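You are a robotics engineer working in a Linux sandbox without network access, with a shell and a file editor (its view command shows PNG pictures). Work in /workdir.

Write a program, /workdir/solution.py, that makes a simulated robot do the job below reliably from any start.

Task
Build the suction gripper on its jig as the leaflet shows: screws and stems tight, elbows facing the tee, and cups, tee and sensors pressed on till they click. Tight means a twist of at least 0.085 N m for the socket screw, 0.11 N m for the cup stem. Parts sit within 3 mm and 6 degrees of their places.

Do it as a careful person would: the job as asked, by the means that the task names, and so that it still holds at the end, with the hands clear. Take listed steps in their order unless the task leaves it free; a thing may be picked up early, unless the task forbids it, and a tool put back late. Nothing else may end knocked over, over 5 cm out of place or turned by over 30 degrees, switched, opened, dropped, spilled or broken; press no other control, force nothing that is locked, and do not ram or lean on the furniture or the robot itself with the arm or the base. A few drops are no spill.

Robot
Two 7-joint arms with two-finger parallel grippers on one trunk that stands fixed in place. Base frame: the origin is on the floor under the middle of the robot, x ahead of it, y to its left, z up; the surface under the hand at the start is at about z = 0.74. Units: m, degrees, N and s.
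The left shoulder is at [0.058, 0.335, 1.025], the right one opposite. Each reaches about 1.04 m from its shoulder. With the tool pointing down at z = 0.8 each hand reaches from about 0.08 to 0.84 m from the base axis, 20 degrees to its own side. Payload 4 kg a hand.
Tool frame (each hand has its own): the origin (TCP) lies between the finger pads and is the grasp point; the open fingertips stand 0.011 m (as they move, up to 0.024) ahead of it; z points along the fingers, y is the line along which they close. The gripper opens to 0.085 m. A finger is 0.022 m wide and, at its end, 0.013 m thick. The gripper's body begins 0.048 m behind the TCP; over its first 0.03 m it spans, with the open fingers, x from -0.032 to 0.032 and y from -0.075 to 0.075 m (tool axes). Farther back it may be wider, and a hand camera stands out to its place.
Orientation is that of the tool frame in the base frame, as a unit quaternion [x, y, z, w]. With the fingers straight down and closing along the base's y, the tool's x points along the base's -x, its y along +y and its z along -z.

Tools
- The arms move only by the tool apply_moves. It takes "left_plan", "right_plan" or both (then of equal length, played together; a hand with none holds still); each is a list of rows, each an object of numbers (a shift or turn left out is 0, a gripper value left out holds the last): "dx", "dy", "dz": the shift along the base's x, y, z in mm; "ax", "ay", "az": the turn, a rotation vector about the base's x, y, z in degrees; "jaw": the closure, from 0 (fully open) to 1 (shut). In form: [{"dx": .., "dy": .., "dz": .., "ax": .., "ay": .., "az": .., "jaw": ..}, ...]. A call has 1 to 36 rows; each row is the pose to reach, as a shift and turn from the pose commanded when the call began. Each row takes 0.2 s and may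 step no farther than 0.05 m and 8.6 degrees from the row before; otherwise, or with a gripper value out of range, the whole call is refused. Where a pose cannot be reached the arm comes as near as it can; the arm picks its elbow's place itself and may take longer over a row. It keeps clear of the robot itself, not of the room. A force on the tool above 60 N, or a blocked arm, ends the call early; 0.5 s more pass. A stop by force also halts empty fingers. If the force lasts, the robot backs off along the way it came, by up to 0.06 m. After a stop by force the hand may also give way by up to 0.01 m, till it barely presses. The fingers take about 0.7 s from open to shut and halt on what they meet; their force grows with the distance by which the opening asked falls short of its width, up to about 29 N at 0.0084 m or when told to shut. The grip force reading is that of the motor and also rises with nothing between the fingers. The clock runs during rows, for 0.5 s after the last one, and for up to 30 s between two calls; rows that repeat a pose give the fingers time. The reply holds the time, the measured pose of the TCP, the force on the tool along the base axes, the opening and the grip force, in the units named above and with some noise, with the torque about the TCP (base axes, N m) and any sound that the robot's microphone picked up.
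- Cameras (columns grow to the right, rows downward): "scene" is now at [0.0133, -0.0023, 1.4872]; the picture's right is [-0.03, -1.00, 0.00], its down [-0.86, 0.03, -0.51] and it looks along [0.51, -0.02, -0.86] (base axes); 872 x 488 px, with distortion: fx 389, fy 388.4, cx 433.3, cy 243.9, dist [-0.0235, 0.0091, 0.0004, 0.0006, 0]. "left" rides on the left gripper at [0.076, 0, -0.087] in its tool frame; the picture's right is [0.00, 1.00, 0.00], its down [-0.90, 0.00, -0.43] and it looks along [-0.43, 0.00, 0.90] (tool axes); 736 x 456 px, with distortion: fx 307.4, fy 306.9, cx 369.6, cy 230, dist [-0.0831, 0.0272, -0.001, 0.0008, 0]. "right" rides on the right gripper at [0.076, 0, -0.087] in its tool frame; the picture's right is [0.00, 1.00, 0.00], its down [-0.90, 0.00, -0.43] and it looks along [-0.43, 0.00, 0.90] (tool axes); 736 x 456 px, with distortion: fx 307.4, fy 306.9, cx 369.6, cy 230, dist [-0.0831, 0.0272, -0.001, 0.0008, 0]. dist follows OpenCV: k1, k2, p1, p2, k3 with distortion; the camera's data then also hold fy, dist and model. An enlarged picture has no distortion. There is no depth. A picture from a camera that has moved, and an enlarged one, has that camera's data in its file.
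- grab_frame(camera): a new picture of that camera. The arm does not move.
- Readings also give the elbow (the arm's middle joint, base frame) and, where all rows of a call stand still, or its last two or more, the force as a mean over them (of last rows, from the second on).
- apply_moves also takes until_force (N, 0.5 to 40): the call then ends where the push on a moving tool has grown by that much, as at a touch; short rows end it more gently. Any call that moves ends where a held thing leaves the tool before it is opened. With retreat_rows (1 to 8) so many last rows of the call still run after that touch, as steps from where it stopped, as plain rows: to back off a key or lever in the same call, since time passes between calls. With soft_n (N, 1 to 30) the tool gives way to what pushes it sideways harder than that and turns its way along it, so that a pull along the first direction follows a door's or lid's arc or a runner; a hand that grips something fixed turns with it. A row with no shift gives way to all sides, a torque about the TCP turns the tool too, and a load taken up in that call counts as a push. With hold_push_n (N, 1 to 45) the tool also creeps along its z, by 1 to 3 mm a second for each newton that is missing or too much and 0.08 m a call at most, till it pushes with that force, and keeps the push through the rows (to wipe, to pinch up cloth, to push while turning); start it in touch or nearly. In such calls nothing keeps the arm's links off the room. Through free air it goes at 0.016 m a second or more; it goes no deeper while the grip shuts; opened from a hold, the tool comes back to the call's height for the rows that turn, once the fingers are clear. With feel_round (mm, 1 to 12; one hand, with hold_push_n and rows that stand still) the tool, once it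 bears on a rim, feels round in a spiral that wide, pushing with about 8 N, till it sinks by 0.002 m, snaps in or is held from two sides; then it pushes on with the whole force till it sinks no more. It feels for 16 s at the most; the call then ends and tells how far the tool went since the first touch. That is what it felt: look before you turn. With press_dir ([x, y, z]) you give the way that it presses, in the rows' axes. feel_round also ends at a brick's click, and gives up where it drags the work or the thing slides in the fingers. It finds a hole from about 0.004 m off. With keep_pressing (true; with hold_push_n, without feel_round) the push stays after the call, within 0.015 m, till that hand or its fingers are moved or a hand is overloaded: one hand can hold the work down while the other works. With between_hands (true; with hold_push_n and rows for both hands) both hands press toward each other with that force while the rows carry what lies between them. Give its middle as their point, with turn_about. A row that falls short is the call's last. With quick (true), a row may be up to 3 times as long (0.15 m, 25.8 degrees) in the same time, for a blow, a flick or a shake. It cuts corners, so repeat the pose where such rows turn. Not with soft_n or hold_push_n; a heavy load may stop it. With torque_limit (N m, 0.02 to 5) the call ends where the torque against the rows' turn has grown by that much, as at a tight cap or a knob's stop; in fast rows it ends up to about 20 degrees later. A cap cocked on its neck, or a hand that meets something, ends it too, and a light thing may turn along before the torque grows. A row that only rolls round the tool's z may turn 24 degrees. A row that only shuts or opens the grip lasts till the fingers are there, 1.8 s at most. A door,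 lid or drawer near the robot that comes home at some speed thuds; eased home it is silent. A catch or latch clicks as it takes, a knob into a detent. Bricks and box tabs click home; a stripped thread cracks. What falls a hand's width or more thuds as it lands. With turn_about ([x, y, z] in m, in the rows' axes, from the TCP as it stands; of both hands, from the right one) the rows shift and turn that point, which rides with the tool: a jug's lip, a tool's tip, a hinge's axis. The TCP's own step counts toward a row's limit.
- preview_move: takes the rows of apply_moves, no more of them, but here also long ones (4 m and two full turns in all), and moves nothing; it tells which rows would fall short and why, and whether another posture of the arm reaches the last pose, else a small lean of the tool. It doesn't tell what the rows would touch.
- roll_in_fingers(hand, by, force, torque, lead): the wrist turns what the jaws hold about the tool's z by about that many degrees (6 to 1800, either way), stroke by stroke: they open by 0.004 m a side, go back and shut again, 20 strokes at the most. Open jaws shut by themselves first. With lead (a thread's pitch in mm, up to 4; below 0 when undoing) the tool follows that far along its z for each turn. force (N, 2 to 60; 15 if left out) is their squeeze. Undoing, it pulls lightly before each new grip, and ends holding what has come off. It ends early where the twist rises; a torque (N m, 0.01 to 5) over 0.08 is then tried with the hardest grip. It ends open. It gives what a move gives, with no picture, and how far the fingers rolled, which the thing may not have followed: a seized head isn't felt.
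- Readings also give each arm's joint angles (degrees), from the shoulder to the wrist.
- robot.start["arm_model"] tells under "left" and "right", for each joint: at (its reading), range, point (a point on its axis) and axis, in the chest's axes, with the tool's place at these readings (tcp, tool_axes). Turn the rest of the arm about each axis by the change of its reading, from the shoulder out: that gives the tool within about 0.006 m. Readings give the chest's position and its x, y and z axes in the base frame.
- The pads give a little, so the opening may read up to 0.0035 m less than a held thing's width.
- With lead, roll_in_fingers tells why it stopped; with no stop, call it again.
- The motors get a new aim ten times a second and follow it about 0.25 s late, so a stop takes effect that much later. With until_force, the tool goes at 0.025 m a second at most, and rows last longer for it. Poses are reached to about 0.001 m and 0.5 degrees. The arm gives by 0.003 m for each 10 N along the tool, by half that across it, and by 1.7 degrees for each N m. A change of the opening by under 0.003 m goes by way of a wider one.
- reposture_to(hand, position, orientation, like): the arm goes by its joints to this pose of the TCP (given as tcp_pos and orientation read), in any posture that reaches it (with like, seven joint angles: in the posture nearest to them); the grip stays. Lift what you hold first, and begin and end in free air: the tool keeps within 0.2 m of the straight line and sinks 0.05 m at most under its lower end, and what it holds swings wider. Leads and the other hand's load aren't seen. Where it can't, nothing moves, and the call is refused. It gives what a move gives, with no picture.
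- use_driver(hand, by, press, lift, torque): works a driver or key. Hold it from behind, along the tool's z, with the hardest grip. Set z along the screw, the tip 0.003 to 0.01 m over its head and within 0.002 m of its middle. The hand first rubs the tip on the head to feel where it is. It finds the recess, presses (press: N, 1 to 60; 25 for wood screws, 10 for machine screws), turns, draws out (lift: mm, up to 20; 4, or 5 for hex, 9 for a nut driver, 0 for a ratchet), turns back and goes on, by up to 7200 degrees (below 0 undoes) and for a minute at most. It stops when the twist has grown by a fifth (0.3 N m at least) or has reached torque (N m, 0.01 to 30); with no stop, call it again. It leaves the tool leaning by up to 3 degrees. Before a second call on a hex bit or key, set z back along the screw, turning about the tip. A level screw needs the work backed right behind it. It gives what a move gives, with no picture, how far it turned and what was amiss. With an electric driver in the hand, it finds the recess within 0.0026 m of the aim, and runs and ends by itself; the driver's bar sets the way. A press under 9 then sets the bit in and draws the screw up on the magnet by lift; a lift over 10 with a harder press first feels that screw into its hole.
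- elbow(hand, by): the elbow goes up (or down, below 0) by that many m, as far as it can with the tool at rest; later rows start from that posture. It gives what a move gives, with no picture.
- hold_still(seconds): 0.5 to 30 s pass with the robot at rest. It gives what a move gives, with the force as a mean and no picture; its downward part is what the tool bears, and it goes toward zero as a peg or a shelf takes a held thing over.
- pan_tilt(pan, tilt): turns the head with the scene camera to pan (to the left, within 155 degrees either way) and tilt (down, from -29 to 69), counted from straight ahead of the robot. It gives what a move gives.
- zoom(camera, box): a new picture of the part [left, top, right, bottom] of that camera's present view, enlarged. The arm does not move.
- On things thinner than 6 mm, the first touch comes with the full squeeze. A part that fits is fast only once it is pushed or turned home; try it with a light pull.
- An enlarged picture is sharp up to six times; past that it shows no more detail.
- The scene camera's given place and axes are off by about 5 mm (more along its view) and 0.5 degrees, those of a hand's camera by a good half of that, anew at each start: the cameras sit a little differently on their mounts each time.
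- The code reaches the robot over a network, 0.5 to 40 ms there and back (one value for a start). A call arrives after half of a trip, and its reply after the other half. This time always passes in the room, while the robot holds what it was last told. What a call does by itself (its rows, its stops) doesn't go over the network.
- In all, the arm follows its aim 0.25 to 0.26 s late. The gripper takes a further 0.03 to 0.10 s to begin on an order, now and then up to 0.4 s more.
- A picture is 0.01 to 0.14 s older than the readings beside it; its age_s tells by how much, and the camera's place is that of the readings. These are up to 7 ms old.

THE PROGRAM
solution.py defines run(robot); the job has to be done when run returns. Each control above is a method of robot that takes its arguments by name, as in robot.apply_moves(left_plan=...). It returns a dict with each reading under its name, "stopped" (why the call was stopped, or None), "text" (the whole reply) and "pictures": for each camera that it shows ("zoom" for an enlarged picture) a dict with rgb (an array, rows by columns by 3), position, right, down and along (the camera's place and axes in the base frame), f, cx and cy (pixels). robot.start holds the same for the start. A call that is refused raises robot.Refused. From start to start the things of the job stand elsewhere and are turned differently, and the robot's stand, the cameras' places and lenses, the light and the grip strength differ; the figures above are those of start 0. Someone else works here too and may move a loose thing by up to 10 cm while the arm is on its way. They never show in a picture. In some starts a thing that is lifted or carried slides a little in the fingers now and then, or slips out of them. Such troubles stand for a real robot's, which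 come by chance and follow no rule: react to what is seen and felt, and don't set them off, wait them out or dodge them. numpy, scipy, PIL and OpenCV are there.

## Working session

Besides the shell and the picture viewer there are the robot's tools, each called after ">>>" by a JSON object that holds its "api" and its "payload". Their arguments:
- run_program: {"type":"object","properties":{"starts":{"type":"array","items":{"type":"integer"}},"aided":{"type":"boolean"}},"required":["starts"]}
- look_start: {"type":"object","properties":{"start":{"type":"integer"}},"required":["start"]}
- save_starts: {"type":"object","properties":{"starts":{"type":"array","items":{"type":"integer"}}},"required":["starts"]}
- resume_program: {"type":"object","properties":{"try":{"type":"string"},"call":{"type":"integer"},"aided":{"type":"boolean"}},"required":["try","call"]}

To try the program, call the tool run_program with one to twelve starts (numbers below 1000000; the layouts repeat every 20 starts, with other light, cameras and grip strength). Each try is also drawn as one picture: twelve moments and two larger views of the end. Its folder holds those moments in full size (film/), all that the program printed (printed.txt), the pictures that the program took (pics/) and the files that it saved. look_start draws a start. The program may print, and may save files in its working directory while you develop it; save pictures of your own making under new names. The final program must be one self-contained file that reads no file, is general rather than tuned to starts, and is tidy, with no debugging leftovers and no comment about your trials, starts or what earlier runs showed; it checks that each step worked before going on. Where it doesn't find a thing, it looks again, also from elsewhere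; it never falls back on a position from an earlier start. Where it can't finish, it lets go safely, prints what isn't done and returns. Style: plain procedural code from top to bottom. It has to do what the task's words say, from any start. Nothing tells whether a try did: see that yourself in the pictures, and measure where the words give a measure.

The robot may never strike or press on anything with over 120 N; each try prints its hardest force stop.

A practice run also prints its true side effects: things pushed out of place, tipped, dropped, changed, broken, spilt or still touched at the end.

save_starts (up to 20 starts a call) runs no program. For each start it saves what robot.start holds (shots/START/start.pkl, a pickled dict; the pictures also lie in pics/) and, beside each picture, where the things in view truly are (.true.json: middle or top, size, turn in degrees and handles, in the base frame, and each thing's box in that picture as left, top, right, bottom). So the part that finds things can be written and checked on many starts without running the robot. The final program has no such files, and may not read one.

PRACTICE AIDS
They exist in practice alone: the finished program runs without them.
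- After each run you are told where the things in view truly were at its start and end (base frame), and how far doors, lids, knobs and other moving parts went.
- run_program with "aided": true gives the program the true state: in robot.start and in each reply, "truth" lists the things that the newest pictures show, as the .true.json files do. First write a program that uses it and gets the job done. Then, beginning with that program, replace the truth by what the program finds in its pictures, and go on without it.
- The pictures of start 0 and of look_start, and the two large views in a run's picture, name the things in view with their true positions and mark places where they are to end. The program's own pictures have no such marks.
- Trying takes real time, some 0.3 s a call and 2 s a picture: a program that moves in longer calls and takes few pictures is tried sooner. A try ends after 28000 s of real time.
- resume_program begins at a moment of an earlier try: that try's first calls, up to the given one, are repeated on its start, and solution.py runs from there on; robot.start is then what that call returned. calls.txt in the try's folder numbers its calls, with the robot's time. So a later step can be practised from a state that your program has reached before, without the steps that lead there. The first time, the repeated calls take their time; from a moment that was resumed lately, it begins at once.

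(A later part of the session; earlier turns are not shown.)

```bash
cd /workdir && wc -l src/* dev/* && cat src/a_geometry.py
```

```text
  222 src/a_geometry.py
  140 src/b_parts.py
  164 src/c_vision.py
  262 src/d_arms.py
  109 src/e_survey.py
   12 dev/an1.py
   49 dev/an2.py
   66 dev/an3.py
   26 dev/an4.py
   29 dev/an5.py
   32 dev/an6.py
   14 dev/an7.py
    8 dev/an8.py
    6 dev/an9.py
   52 dev/base.py
   84 dev/fit.py
   18 dev/hooks.py
   31 dev/lib.py
    2 dev/mk.sh
   11 dev/mont.py
   53 dev/p18.py
   42 dev/probe.py
   46 dev/refine.py
    8 dev/show.py
 1486 total
"""Builds the suction gripper on its jig, in the order of the leaflet.

Lengths are in mm, angles in degrees, and a pose is a 4 x 4 matrix in the base frame.
A part's own frame has its origin in the middle of its foot and z up, as it sits when built in.
"""
import collections
import functools

import cv2
import numpy as np
from scipy import ndimage
from scipy.spatial.transform import Rotation

inv = np.linalg.inv
norm = np.linalg.norm


# ---------------------------------------------------------------- poses

def pose(x=0.0, y=0.0, z=0.0, yaw=0.0, pitch=0.0, roll=0.0):
    result = np.eye(4)
    result[:3, :3] = Rotation.from_euler("ZYX", [yaw, pitch, roll], degrees=True).as_matrix()
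    result[:3, 3] = x, y, z
    return result


def nudged(start, shift=(0, 0, 0), turn=(0, 0, 0)):
    """The pose shifted, and turned about its own origin, both along the outer axes."""
    result = start.copy()
    result[:3, :3] = Rotation.from_rotvec(np.radians(turn)).as_matrix() @ start[:3, :3]
    result[:3, 3] += shift
    return result


def at_height(start, z):
    return nudged(start, (0, 0, z - start[2, 3]))


def turn_between(start, end):
    return np.degrees(Rotation.from_matrix(end[:3, :3] @ start[:3, :3].T).as_rotvec())


def carried(frame, points):
    return np.asarray(points, float) @ frame[:3, :3].T + frame[:3, 3]


def unit(vectors):
    return vectors / np.maximum(norm(vectors, axis=-1, keepdims=True), 1e-9)


def heading(vector):
    return np.degrees(np.arctan2(vector[1], vector[0]))


def angle_between(a, b):
    return np.degrees(np.arccos(np.clip(unit(np.asarray(a, float)) @ unit(np.asarray(b, float)), -1, 1)))


def lean(frame):
    return angle_between(frame[:3, 2], (0, 0, 1))


def wrapped(angle, period=360.0):
    return (angle + period / 2) % period - period / 2


# ---------------------------------------------------------------- shapes
# A shape is a set of convex bodies: "planes" bound them, "skin" holds points on them
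# (place, normal, colour) and "edges" holds points on their edges (place, direction,
# the normals of the two faces, and whether the edge shows only as an outline).

SIDES = 20
PLAIN, DARK, RED, GREEN, BLUE, BRASS, ORANGE = range(7)
NOTHING = dict(planes=np.zeros((0, SIDES + 2, 4)), edges=np.zeros((0, 13)), skin=np.zeros((0, 7)),
               corners=np.zeros((0, 3)))


def spaced(a, b, step):
    count = max(int(norm(np.subtract(b, a)) / step + 0.5), 1)
    return a + np.outer((np.arange(count) + 0.5) / count, np.subtract(b, a))


def around(count, radius, z):
    angles = np.arange(count) * 2 * np.pi / count
    return np.c_[radius * np.cos(angles), radius * np.sin(angles), np.full(count, z)]


def rows_of(*columns):
    count = max(len(column) for column in columns if np.ndim(column) == 2)
    return np.hstack([np.broadcast_to(column, (count, np.shape(column)[-1])) for column in columns])


def bounds(lower, upper):
    sides = unit(np.cross(np.roll(lower, -1, 0) - lower, upper - lower))
    planes = np.vstack([np.c_[sides, (sides * lower).sum(1)], [0, 0, -1, -lower[0, 2]], [0, 0, 1, upper[0, 2]]])
    return np.pad(planes, ((0, SIDES - len(lower)), (0, 0)), mode="edge")


def prism(lower, upper, colour=PLAIN):
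    """The body between two level polygons."""
    planes = bounds(lower, upper)
    step = np.clip(np.ptp(np.vstack([lower, upper]), axis=0).max() / 50, 0.8, 4.0)
    edges, skin = [], []
    for i in range(len(lower)):
        j = (i + 1) % len(lower)
        for a, b, other in ((lower[i], lower[j], (0, 0, -1)), (upper[i], upper[j], (0, 0, 1)),
                            (lower[j], upper[j], planes[j, :3])):
            edges.append(rows_of(spaced(a, b, step), unit(b - a), planes[i, :3], other, [0]))
        for a, b in zip(spaced(lower[i], lower[j], 4 * step), spaced(upper[i], upper[j], 4 * step)):
            skin.append(rows_of(spaced(a, b, 4 * step), planes[i, :3], [colour]))
            for rim, level, facing in ((a, lower, -1), (b, upper, 1)):
                skin.append(rows_of([0.7 * rim + 0.3 * level.mean(0)], (0, 0, facing), [colour]))
    return dict(planes=planes[None], edges=np.vstack(edges), skin=np.vstack(skin), corners=np.vstack([lower, upper]))


def box(x0, x1, y0, y1, z0, z1, colour=PLAIN):
    corners = np.array([[x0, y0], [x1, y0], [x1, y1], [x0, y1]], float)
    return prism(rows_of(corners, [z0]), rows_of(corners, [z1]), colour)


def turned(*profile, step=0.8):
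    """A round body from its profile, foot first: (radius, height), with a colour wherever a new one begins."""
    points = np.array([point[:2] for point in profile], float)
    normals = np.vstack([(0, -1), unit(np.diff(points, axis=0))[:, ::-1] * (1, -1), (0, 1)])
    planes, edges, skin, corners, colour = [], [], [], [], PLAIN
    for i, (radius, z) in enumerate(points):
        count = int(2 * np.pi * radius / step)
        soft = normals[i] @ normals[i + 1] > 0.5 and not (i and len(profile[i]) > 2)
        colour = profile[i][2] if len(profile[i]) > 2 else colour
        edges.append(rows_of(around(count, radius, z), np.cross((0, 0, 1), around(count, 1, 0)),
                             around(count, *normals[i]), around(count, *normals[i + 1]), [soft]))
        corners.append(around(8, radius, z))
        if i in (0, len(points) - 1):
            skin.append(rows_of(around(12, 0.8 * radius, z), (0, 0, 1 if i else -1), [colour]))
        if i + 1 < len(points) and points[i + 1, 1] > z:
            planes.append(bounds(around(SIDES, radius, z), around(SIDES, *points[i + 1])))
            faces = around(96, *normals[i + 1])[1::2]
            slope = unit(points[i + 1] - points[i])
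            for point in spaced(points[i], points[i + 1], step):
                edges.append(rows_of(around(48, *point), around(48, *slope), faces, np.roll(faces, 1, 0), [1]))
            for point in spaced(points[i], points[i + 1], 4 * step):
                skin.append(rows_of(around(12, *point), around(12, *normals[i + 1]), [colour]))
    return dict(planes=np.array(planes), edges=np.vstack(edges), skin=np.vstack(skin), corners=np.vstack(corners))


def circle(x, y, z, radius, facing=1, step=1.0):
    """The rim of a hole, or a mark, on a face that looks up (1) or down (-1)."""
    count = int(2 * np.pi * radius / step)
    return dict(NOTHING, edges=rows_of(around(count, radius, z) + (x, y, 0), np.cross((0, 0, 1), around(count, 1, 0)),
                                       (0, 0, facing), (0, 0, facing), [0]))


def lines(facing, step, *ends):
    """Straight marks that show from the side that they face."""
    return dict(NOTHING, edges=np.vstack([rows_of(spaced(a, b, step), unit(np.subtract(b, a)), facing, facing, [0])
                                          for a, b in ends]))


def joined(*shapes):
    return {key: np.concatenate([shape[key] for shape in (NOTHING, *shapes)]) for key in NOTHING}


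def placed(shape, frame):
    turn, shift = frame[:3, :3].T, frame[:3, 3]
    normals = shape["planes"][..., :3] @ turn
    edges, skin = shape["edges"], shape["skin"]
    return dict(planes=np.dstack([normals, shape["planes"][..., 3] + normals @ shift]),
                edges=np.c_[edges[:, :3] @ turn + shift, (edges[:, 3:12].reshape(-1, 3) @ turn).reshape(-1, 9),
                            edges[:, 12]],
                skin=np.c_[skin[:, :3] @ turn + shift, skin[:, 3:6] @ turn, skin[:, 6]],
                corners=shape["corners"] @ turn + shift)


def in_sight(points, eye, planes):
    """Tells for each point whether no body stands between it and the eye."""
    if not len(planes) or not len(points):
        return np.ones(len(points), bool)
    flat = planes.reshape(-1, 4).astype(np.float32)
    at_point = points.astype(np.float32) @ flat[:, :3].T - flat[:, 3] + 0.2
    at_eye = flat[:, :3] @ eye.astype(np.float32) - flat[:, 3]
    fall = at_point - at_eye
    crossing = at_point / np.where(fall == 0, np.float32(1e-6), fall)
    shape = (len(points), *planes.shape[:2])
    enters = np.where(fall > 0, crossing, np.float32(0)).reshape(shape).max(2)
    leaves = np.where(fall <= 0, crossing, np.float32(1)).reshape(shape).min(2)
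    return ~(np.maximum(enters, 0) < np.minimum(leaves, 1)).any(1)


def outline(shape, frame, eye, screen=NOTHING, most=500):
    """The shape's edges that the eye can see when it stands at this pose, in the shape's frame."""
    edges = shape["edges"]
    own_eye = carried(inv(frame), eye)
    ray = own_eye - edges[:, :3]
    first, second = (ray * edges[:, 6:9]).sum(1) > 0, (ray * edges[:, 9:12]).sum(1) > 0
    edges = thinned(edges[np.where(edges[:, 12] > 0, first ^ second, first | second)], most)
    edges = edges[in_sight(edges[:, :3], own_eye, shape["planes"])]
    return edges[in_sight(carried(frame, edges[:, :3]), eye, screen["planes"]), :6]


def thinned(rows, most):
    return rows if len(rows) <= most else rows[np.linspace(0, len(rows) - 1, most).astype(int)]


def gaps(points, planes):
    """How far each point is from the bodies at least; below 0 where it is inside one."""
    result = np.full(len(points), np.inf)
    points = np.asarray(points, np.float32).T
    for body in planes.astype(np.float32):
        result = np.minimum(result, (body[:, :3] @ points - body[:, 3:]).max(0))
    return result


def middle(shape):
    return (shape["edges"][:, :3].min(0) + shape["edges"][:, :3].max(0)) / 2


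def grid(radius, step):
    """Level shifts that fill a disc."""
    ticks = np.arange(-int(radius / step), int(radius / step) + 1) * step
    shifts = np.array(np.meshgrid(ticks, ticks, [0.0])).reshape(3, -1).T
    return shifts[norm(shifts, axis=1) <= radius]
```

```bash
cd /workdir && cat src/b_parts.py src/c_vision.py
```

```text
# ---------------------------------------------------------------- the parts and the bench

def both(make):
    return joined(make(-1), make(1))


def sideways(shape, z, yaw=0):
    return placed(shape, pose(z=z, yaw=yaw, pitch=90))


SHAPES = dict(
    block=joined(box(-26, 26, -22, 22, 0, 40), circle(0, 0, 0, 10.3, -1),
                 both(lambda s: joined(circle(18 * s, 0, 40, 3.3), circle(0, 14 * s, 40, 4.4)))),
    dowel=joined(turned((2.9, 0), (3.9, 1.4), (3.9, 22.6), (2.9, 24)),
                 circle(0, 0, 0, 2.9, -1, 0.5), circle(0, 0, 24, 2.9, 1, 0.5)),
    bar=joined(box(-100, 100, -21.8, 21.8, 0, 8, RED),
               *(circle(s * x, s * y, 8, r, 1, 1.5) for s in (-1, 1) for x, y, r in
                 ((18, 0, 3.5), (0, 14, 4.4), (55, 0, 4.28), (55, 0, 7.8), (87, 0, 4.28))), circle(0, 0, 8, 4.28, 1, 1.5)),
    screw=joined(turned((2.4, 0, DARK), (2.9, 0.8), (2.9, 14), (4.8, 14), (4.8, 19.7), (4.5, 20)),
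                 circle(0, 0, 20, 3.1, 1, 0.8)),
    stem=joined(turned((2.8, 0), (4, 1.2), (4, 8)), prism(around(6, 9.75, 8), around(6, 9.75, 20)),
                turned((4.44, 20), (4.44, 48.5), (3.3, 50)), circle(0, 0, 50, 2.9, 1, 0.6)),
    elbow=joined(turned((8.3, 0, DARK), (9, 0.7), (9, 12.3), (8.3, 13)), circle(0, 0, 13, 5.4), circle(0, 0, 0, 5.4, -1),
                 sideways(turned((6, 6, DARK), (6, 20), (6.3, 20.2, BLUE), (6.3, 23)), 6.5)),
    spacer=joined(turned((8, 0, BRASS), (8, 10)), circle(0, 0, 10, 5.2), circle(0, 0, 0, 5.2, -1)),
    cup=turned((8, 0, GREEN), (8, 7.6), (7, 8), (9.5, 10.6), (7, 13.5), (11, 17.8)),
    tee=joined(turned((2.5, 0), (3.8, 1.2), (3.8, 8), (7, 8, DARK), (7, 35.3), (6.4, 36)), both(lambda s: sideways(
        turned((5.8, 4, DARK), (5.8, 11.9), (5.9, 12, BLUE), (5.9, 14), (3, 14, PLAIN), (3, 30.7)), 25.8, 90 + 90 * s))),
    sensor=turned((2.9, 0), (3.9, 1.2), (3.9, 7.4), (5.95, 7.4), (5.95, 40.8, ORANGE), (5.95, 52.4), (5.4, 53)),
    jig=joined(box(-94.8, 94.8, -59.8, 59.8, 0, 15), turned((15.8, 15), (15.8, 42)), box(-8, 8, -5.7, 5.7, 42, 62)),
    tray=box(-105, 105, -80, 80, 0, 15),
    key=joined(turned((9, 0), (9, 34), (4, 34), (4, 86), step=2), box(-12, 12, -40, 40, 85, 105)),
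    rest=joined(box(-85, 85, -30, 30, 0, 4), both(lambda s: box(72 * s - 5, 72 * s + 5, -27, 27, 4, 16))),
    leaflet=placed(joined(box(0, 4, -210, 210, 0, 300), box(-0.6, 0, -177, -63, 31, 56, RED),
                          box(-0.3, 0, -174, -66, 9, 78, DARK)), pose(z=4, pitch=30)),
    neighbour=joined(box(-140, 60, -700, -440, 0, 14), box(60, 260, -700, -460, 0, 75)))

# grip: height of the fingertips over the foot; closings: the step between the directions to grip it from;
# period: the turn that leaves it the same; entry, seat: height of its foot over the table where it first meets
# its counterpart, and when home; inside: the depth at which it has surely found its way in;
# fallen: how it may come to lie, as (tilt, turn about its own axis).
Part = collections.namedtuple("Part", "grip closings period entry seat inside fallen")
PARTS = dict(
    block=Part(22, 90, 180, 62, 42, 12, ((90, 0), (90, 90), (180, 0))),
    dowel=Part(14.5, 15, 15, 82, 70, 6, ((90, 0),)),
    bar=Part(1, 180, 180, 94, 82, 8, ()),
    screw=Part(14.5, 15, 15, 90, 76, 5, ((82, 0), (180, 0))),
    stem=Part(28, 15, 15, 90, 82.5, 1.6, ((90, 30), (98, 30), (180, 0))),
    elbow=Part(1.5, 90, 360, 133, 102.5, 26, ((90, 90),)),
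    spacer=Part(1.5, 15, 15, 133, 115.5, 13, ((90, 0),)),
    cup=Part(3, 15, 15, 133, 125.5, 2, ((80, 0), (180, 0))),
    tee=Part(21, 180, 180, 90, 82, 3, ((90, 90), (48, 0), (160, 0))),
    sensor=Part(34, 15, 15, 90, 82, 3, ((90, 0), (180, 0))))
ROUND = ("dowel", "screw", "spacer", "cup", "sensor")
PINS = ("dowel", "screw", "stem", "tee", "sensor")
CLICKING = ("cup", "tee", "sensor")

# The leaflet's steps: each part with its seat (x, y, turn) on the assembly.
STEPS = (("block", (0, 0, 0)), ("dowel", (0, -14, 0)), ("dowel", (0, 14, 0)), ("bar", (0, 0, 0)),
         ("screw", (-18, 0, 0)), ("screw", (18, 0, 0)), ("stem", (-55, 0, 0)), ("stem", (55, 0, 0)),
         ("elbow", (-55, 0, 0)), ("elbow", (55, 0, 180)), ("spacer", (-55, 0, 0)), ("spacer", (55, 0, 0)),
         ("cup", (-55, 0, 0)), ("cup", (55, 0, 0)), ("tee", (0, 0, 0)), ("sensor", (-87, 0, 0)), ("sensor", (87, 0, 0)))
TRAY_SLOTS = {"dowel 1": (-82.5, -54, 5), "dowel 2": (-27.5, -54, 5), "screw 1": (-82.5, 0, 5), "screw 2": (-82.5, 54, 5),
              "stem 1": (-27.5, 0, 7), "stem 2": (-27.5, 54, 7), "sensor 1": (27.5, 0, 7), "sensor 2": (27.5, 54, 7),
              "tee": (82, -40, 7, 90), "key": (88, 56, 14)}
TABLE = 740.0

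THINGS = {}
BODIES = {}
BUILT = []


def kind_of(name):
    return name.split()[0]


def put(name, frame):
    """Notes where a thing is."""
    body = placed(SHAPES[kind_of(name)], frame)
    centre = carried(frame, middle(SHAPES[kind_of(name)]))
    THINGS[name] = frame
    BODIES[name] = dict(body, centre=centre, radius=norm(body["corners"] - centre, axis=1).max())


def forget(name):
    THINGS.pop(name, None)
    BODIES.pop(name, None)


def others(point, radius, without=()):
    """The bodies of the things near a point, to hide what lies behind them."""
    return dict(NOTHING, planes=np.concatenate([NOTHING["planes"]] + [
        body["planes"] for name, body in BODIES.items()
        if name not in without and norm(body["centre"] - point) < radius + body["radius"]]))


def distance(shape, frame, body):
    points = carried(frame, thinned(shape["edges"], 700)[:, :3])
    return min(gaps(points, body["planes"]).min(),
               gaps(carried(inv(frame), thinned(body["edges"], 500)[:, :3]), shape["planes"]).min())


def clearance(shape, frame, without=(), enough=12.0):
    """How near the shape at this pose comes to the table or to a thing on it, up to enough."""
    bodies = [body for name, body in BODIES.items() if name not in without]
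    rough = gaps(carried(inv(frame), [body["centre"] for body in bodies]), shape["planes"])
    least = min(carried(frame, shape["corners"])[:, 2].min() - TABLE, enough)
    for body, apart in zip(bodies, rough):
        if apart - body["radius"] < least:
            least = min(least, distance(shape, frame, body))
    return least


def resting(kind, point, yaw=0, tilt=0, spin=0):
    """The part's pose when it lies like that with its middle over a point of a level surface."""
    frame = pose(yaw=yaw, pitch=tilt) @ pose(yaw=spin)
    centre = carried(frame, middle(SHAPES[kind]))
    return nudged(frame, np.subtract(point, (*centre[:2], carried(frame, SHAPES[kind]["corners"])[:, 2].min())))


def ways_to_rest(kind, step, fallen=True):
    """All poses that the part can have on a level surface, with its middle over the origin."""
    upright = 1 if kind in ROUND else 60 if kind == "stem" else PARTS[kind].period
    ways = [(0, 0), *PARTS[kind].fallen] if fallen else [(0, 0)]
    return [resting(kind, (0, 0, 0), yaw, tilt, spin) for tilt, spin in ways
            for yaw in np.arange(0, 360 if tilt % 180 else upright, step)]


def free_places(points, without=()):
    """The places over and under these points where there is a level surface with room on it."""
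    planes = others(points.mean(0), np.ptp(points, axis=0).max() + 100, without)["planes"]
    levels = {0, 15} | {PARTS[kind].seat + height for kind, height in (("block", 40), ("bar", 8)) if kind in BUILT}
    places = []
    for level in sorted(levels):
        flat = points * (1, 1, 0) + (0, 0, TABLE + level)
        flat = flat[gaps(flat - (0, 0, 2), planes) < 0] if level else flat
        places.append(flat[gaps(flat + (0, 0, 4), planes) > 1.5])
    return np.vstack(places)

# ---------------------------------------------------------------- finding shapes in pictures

HUES = {RED: (5, 20, 0.4), GREEN: (140, 40, 0.3), BLUE: (213, 25, 0.42), BRASS: (40, 35, 0.2), ORANGE: (26, 18, 0.45)}


def project(picture, points):
    local = carried(inv(picture["camera"]), points)
    return local[..., :2] / np.maximum(local[..., 2:], 1.0) * picture["f"] + picture["centre"]


def sampled(image, pixels, border=cv2.BORDER_CONSTANT):
    pixels = np.clip(pixels, -9999, 9999).astype(np.float32)
    return cv2.remap(image, pixels[..., 0], pixels[..., 1], cv2.INTER_LINEAR, borderMode=border)


def pixels_per_mm(picture, point):
    return picture["f"] / max(carried(inv(picture["camera"]), point)[2], 1.0)


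def drawn(picture, edges, frame):
    """Where these edges fall in the picture, and their directions there."""
    pixels = project(picture, carried(frame, edges[:, :3]))
    return pixels, unit(project(picture, carried(frame, edges[:, :3] + 0.1 * edges[:, 3:6])) - pixels)


def within(picture, pixels, margin=4):
    return ((pixels > margin) & (pixels < np.array(picture["rgb"].shape[1::-1]) - margin)).all(-1)


def tones(picture):
    if "tones" not in picture:
        picture["tones"] = cv2.GaussianBlur(np.sqrt(picture["rgb"].astype(np.float32) + 4), (0, 0), 1.0)
    return picture["tones"]


def edge_field(picture, blur):
    """For each pixel, the doubled direction of the edges near it, weak ones counting almost as strong ones."""
    if "field" not in picture:
        across, along = (cv2.Sobel(tones(picture), cv2.CV_32F, *order) / 8 for order in ((1, 0), (0, 1)))
        field = np.dstack([(across ** 2 - along ** 2).sum(2), 2 * (across * along).sum(2)])
        strength = np.sqrt(norm(field, axis=2, keepdims=True)) + 1e-6
        picture["field"] = field / (strength * (strength + 0.25))
    return cv2.GaussianBlur(picture["field"], (0, 0), blur) * np.float32(np.hypot(1, blur / 2))


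def colour_map(picture, colour):
    """How well each pixel fits that colour, from 0 to 1."""
    if colour not in picture:
        smooth = cv2.GaussianBlur(picture["rgb"].astype(np.float32) / 255, (0, 0), 0.8)
        hue, saturation, value = cv2.split(cv2.cvtColor(smooth, cv2.COLOR_RGB2HSV))
        if colour == DARK:
            match = np.clip((0.55 - value / np.percentile(value, 75)) / 0.15, 0, 1)
        else:
            wanted, width, least = HUES[colour]
            match = np.clip(2 - 2 * abs(wrapped(hue - wanted)) / width, 0, 1) * np.clip((saturation - least) / 0.15, 0, 1)
        picture[colour] = match.astype(np.float32)
    return picture[colour]


def searched(picture, shape, guesses, shifts, step, screen=NOTHING):
    """Tries each guess at each shift. Gives for each shift how well its best guess fits the picture, and which it is."""
    eye, view = picture["camera"][:3, 3], inv(picture["camera"])
    centre = carried(guesses[0], middle(shape))
    field = edge_field(picture, max(0.5 * step * pixels_per_mm(picture, centre + shifts.mean(0)), 0.7))
    cells = np.unique(np.round((shifts - shifts.mean(0)) / (0.15 * norm(centre + shifts.mean(0) - eye))),
                      axis=0, return_inverse=True)[1].ravel()
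    scores = np.zeros((len(shifts), len(guesses)))
    for cell in range(cells.max() + 1):
        mean = shifts[cells == cell].mean(0)
        moves = ((shifts[cells == cell] - mean) @ view[:3, :3].T).astype(np.float32)[:, None]

        def swept(points):
            local = carried(view @ frame, points).astype(np.float32) + moves
            return local[..., :2] * (np.float32(picture["f"]) / np.maximum(local[..., 2:], 1)) + picture["centre"]

        for i, guess in enumerate(guesses):
            frame = nudged(guess, mean)
            edges = outline(shape, frame, eye, screen, 140)
            pixels, directions = drawn(picture, edges, frame)
            edges, directions = edges[within(picture, pixels, -20)], directions[within(picture, pixels, -20)]
            if len(edges) < 10:
                continue
            doubled = np.c_[directions[:, 1] ** 2 - directions[:, 0] ** 2, -2 * directions[:, 0] * directions[:, 1]]
            score = (sampled(field, swept(edges[:, :3])) * doubled).sum((1, 2)) / max(len(edges), 30)
            skin = coloured_skin(shape, frame, eye, screen)
            matches = [sampled(colour_map(picture, colour), swept(skin[skin[:, 6] == colour, :3])).mean(1)
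                       for colour in np.unique(skin[:, 6])]
            scores[cells == cell, i] = score * (0.25 + 0.75 * np.mean(matches, 0) if matches else 1)
    return scores.max(1), scores.argmax(1)


def coloured_skin(shape, frame, eye, screen):
    own_eye = carried(inv(frame), eye)
    skin = shape["skin"][shape["skin"][:, 6] != PLAIN]
    skin = thinned(skin[(unit(own_eye - skin[:, :3]) * skin[:, 3:6]).sum(1) > 0.25], 60)
    skin = skin[in_sight(skin[:, :3], own_eye, shape["planes"])]
    return skin[in_sight(carried(frame, skin[:, :3]), eye, screen["planes"])]


def best_match(picture, shape, guesses, shifts, step, screen=NOTHING):
    scores, choices = searched(picture, shape, guesses, shifts, step, screen)
    return nudged(guesses[choices[scores.argmax()]], shifts[scores.argmax()]), scores.max()


def edge_offsets(picture, pixels, directions, reach):
    """How far beside each pixel the picture has an edge of that direction, and whether it has one."""
    normals = directions[:, ::-1] * (1, -1)
    steps = np.arange(-reach - 2, reach + 2.01, 0.5)
    line = pixels[:, None] + steps[None, :, None] * normals[:, None]
    profile = sum(sampled(tones(picture), line + aside * directions[:, None], cv2.BORDER_REPLICATE)
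                  for aside in (-3, -1.5, 0, 1.5, 3)) / 5
    slope = 2 * norm(ndimage.gaussian_filter1d(profile, 1.2, axis=1, order=1, mode="nearest"), axis=2)
    before, here, after = slope[:, 3:-5], slope[:, 4:-4], slope[:, 5:-3]
    merit = np.where((here >= before) & (here >= after) & (here > 0.07), here / (here + 0.3), 0)
    best = np.argmax(merit * np.exp(-(steps[4:-4] / reach) ** 2), axis=1)
    rows = np.arange(len(pixels))
    before, here, after = before[rows, best], here[rows, best], after[rows, best]
    offsets = steps[4:-4][best] + 0.25 * (before - after) / np.minimum(before - 2 * here + after, -1e-6)
    return offsets, normals, merit[rows, best] * within(picture, pixels)


def fitted(pictures, shape, guess, slack, screen=NOTHING, reach=2.0, prior=None):
    """Moves the shape from the guess on to the edges in the pictures.

    slack holds how far it may be from the prior: three shifts and three turns along the outer axes.
    Gives the pose, and the share of the shape's visible edges that the pictures bear out.
    """
    prior = guess if prior is None else prior
    slack = np.maximum(np.array(slack, float), 1e-3)
    frame, share = guess, 0.0
    for stage in (1.0, 0.6, 0.35, 0.15, 0.0):
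        rows, wants, merits, widths = [], [], [], []
        for picture in pictures:
            edges = outline(shape, frame, picture["camera"][:3, 3], screen, 900)
            pixels, directions = drawn(picture, edges, frame)
            shown = within(picture, pixels)
            if shown.sum() < 6:
                continue
            edges, pixels, directions = edges[shown], pixels[shown], directions[shown]
            points = carried(frame, edges[:, :3])
            scale = pixels_per_mm(picture, points.mean(0))
            width = max(stage * reach * scale, 0.35 * scale, 2.0)
            offsets, normals, merit = edge_offsets(picture, pixels, directions, np.ceil(width))
            pull = np.stack([((project(picture, points + axis * 0.01) - pixels) * normals).sum(1) * 100
                             for axis in np.eye(3)], 1)
            rows.append(np.c_[pull, np.radians(np.cross(points - frame[:3, 3], pull))])
            wants.append(offsets)
            merits.append(merit)
            widths.append(np.full(len(merit), width))
        if not rows:
            return guess, 0.0
        rows, wants, merits, widths = (np.concatenate(item) for item in (rows, wants, merits, widths))
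        astray = np.r_[frame[:3, 3] - prior[:3, 3], turn_between(prior, frame)]
        step = np.zeros(6)
        for _ in range(8):
            weights = merits / (1 + (3 * (wants - rows @ step) / widths) ** 2) ** 2 / widths ** 2
            weights *= min(1.0, 150 / len(weights))
            step = np.linalg.solve(rows.T * weights @ rows + np.diag(slack ** -2),
                                   rows.T * weights @ wants - astray / slack ** 2)
        frame = nudged(frame, step[:3], step[3:])
        share = float(np.mean(np.minimum(merits * 2.5, 1) * (np.abs(wants - rows @ step) < 0.55 * widths)))
    return frame, share
```

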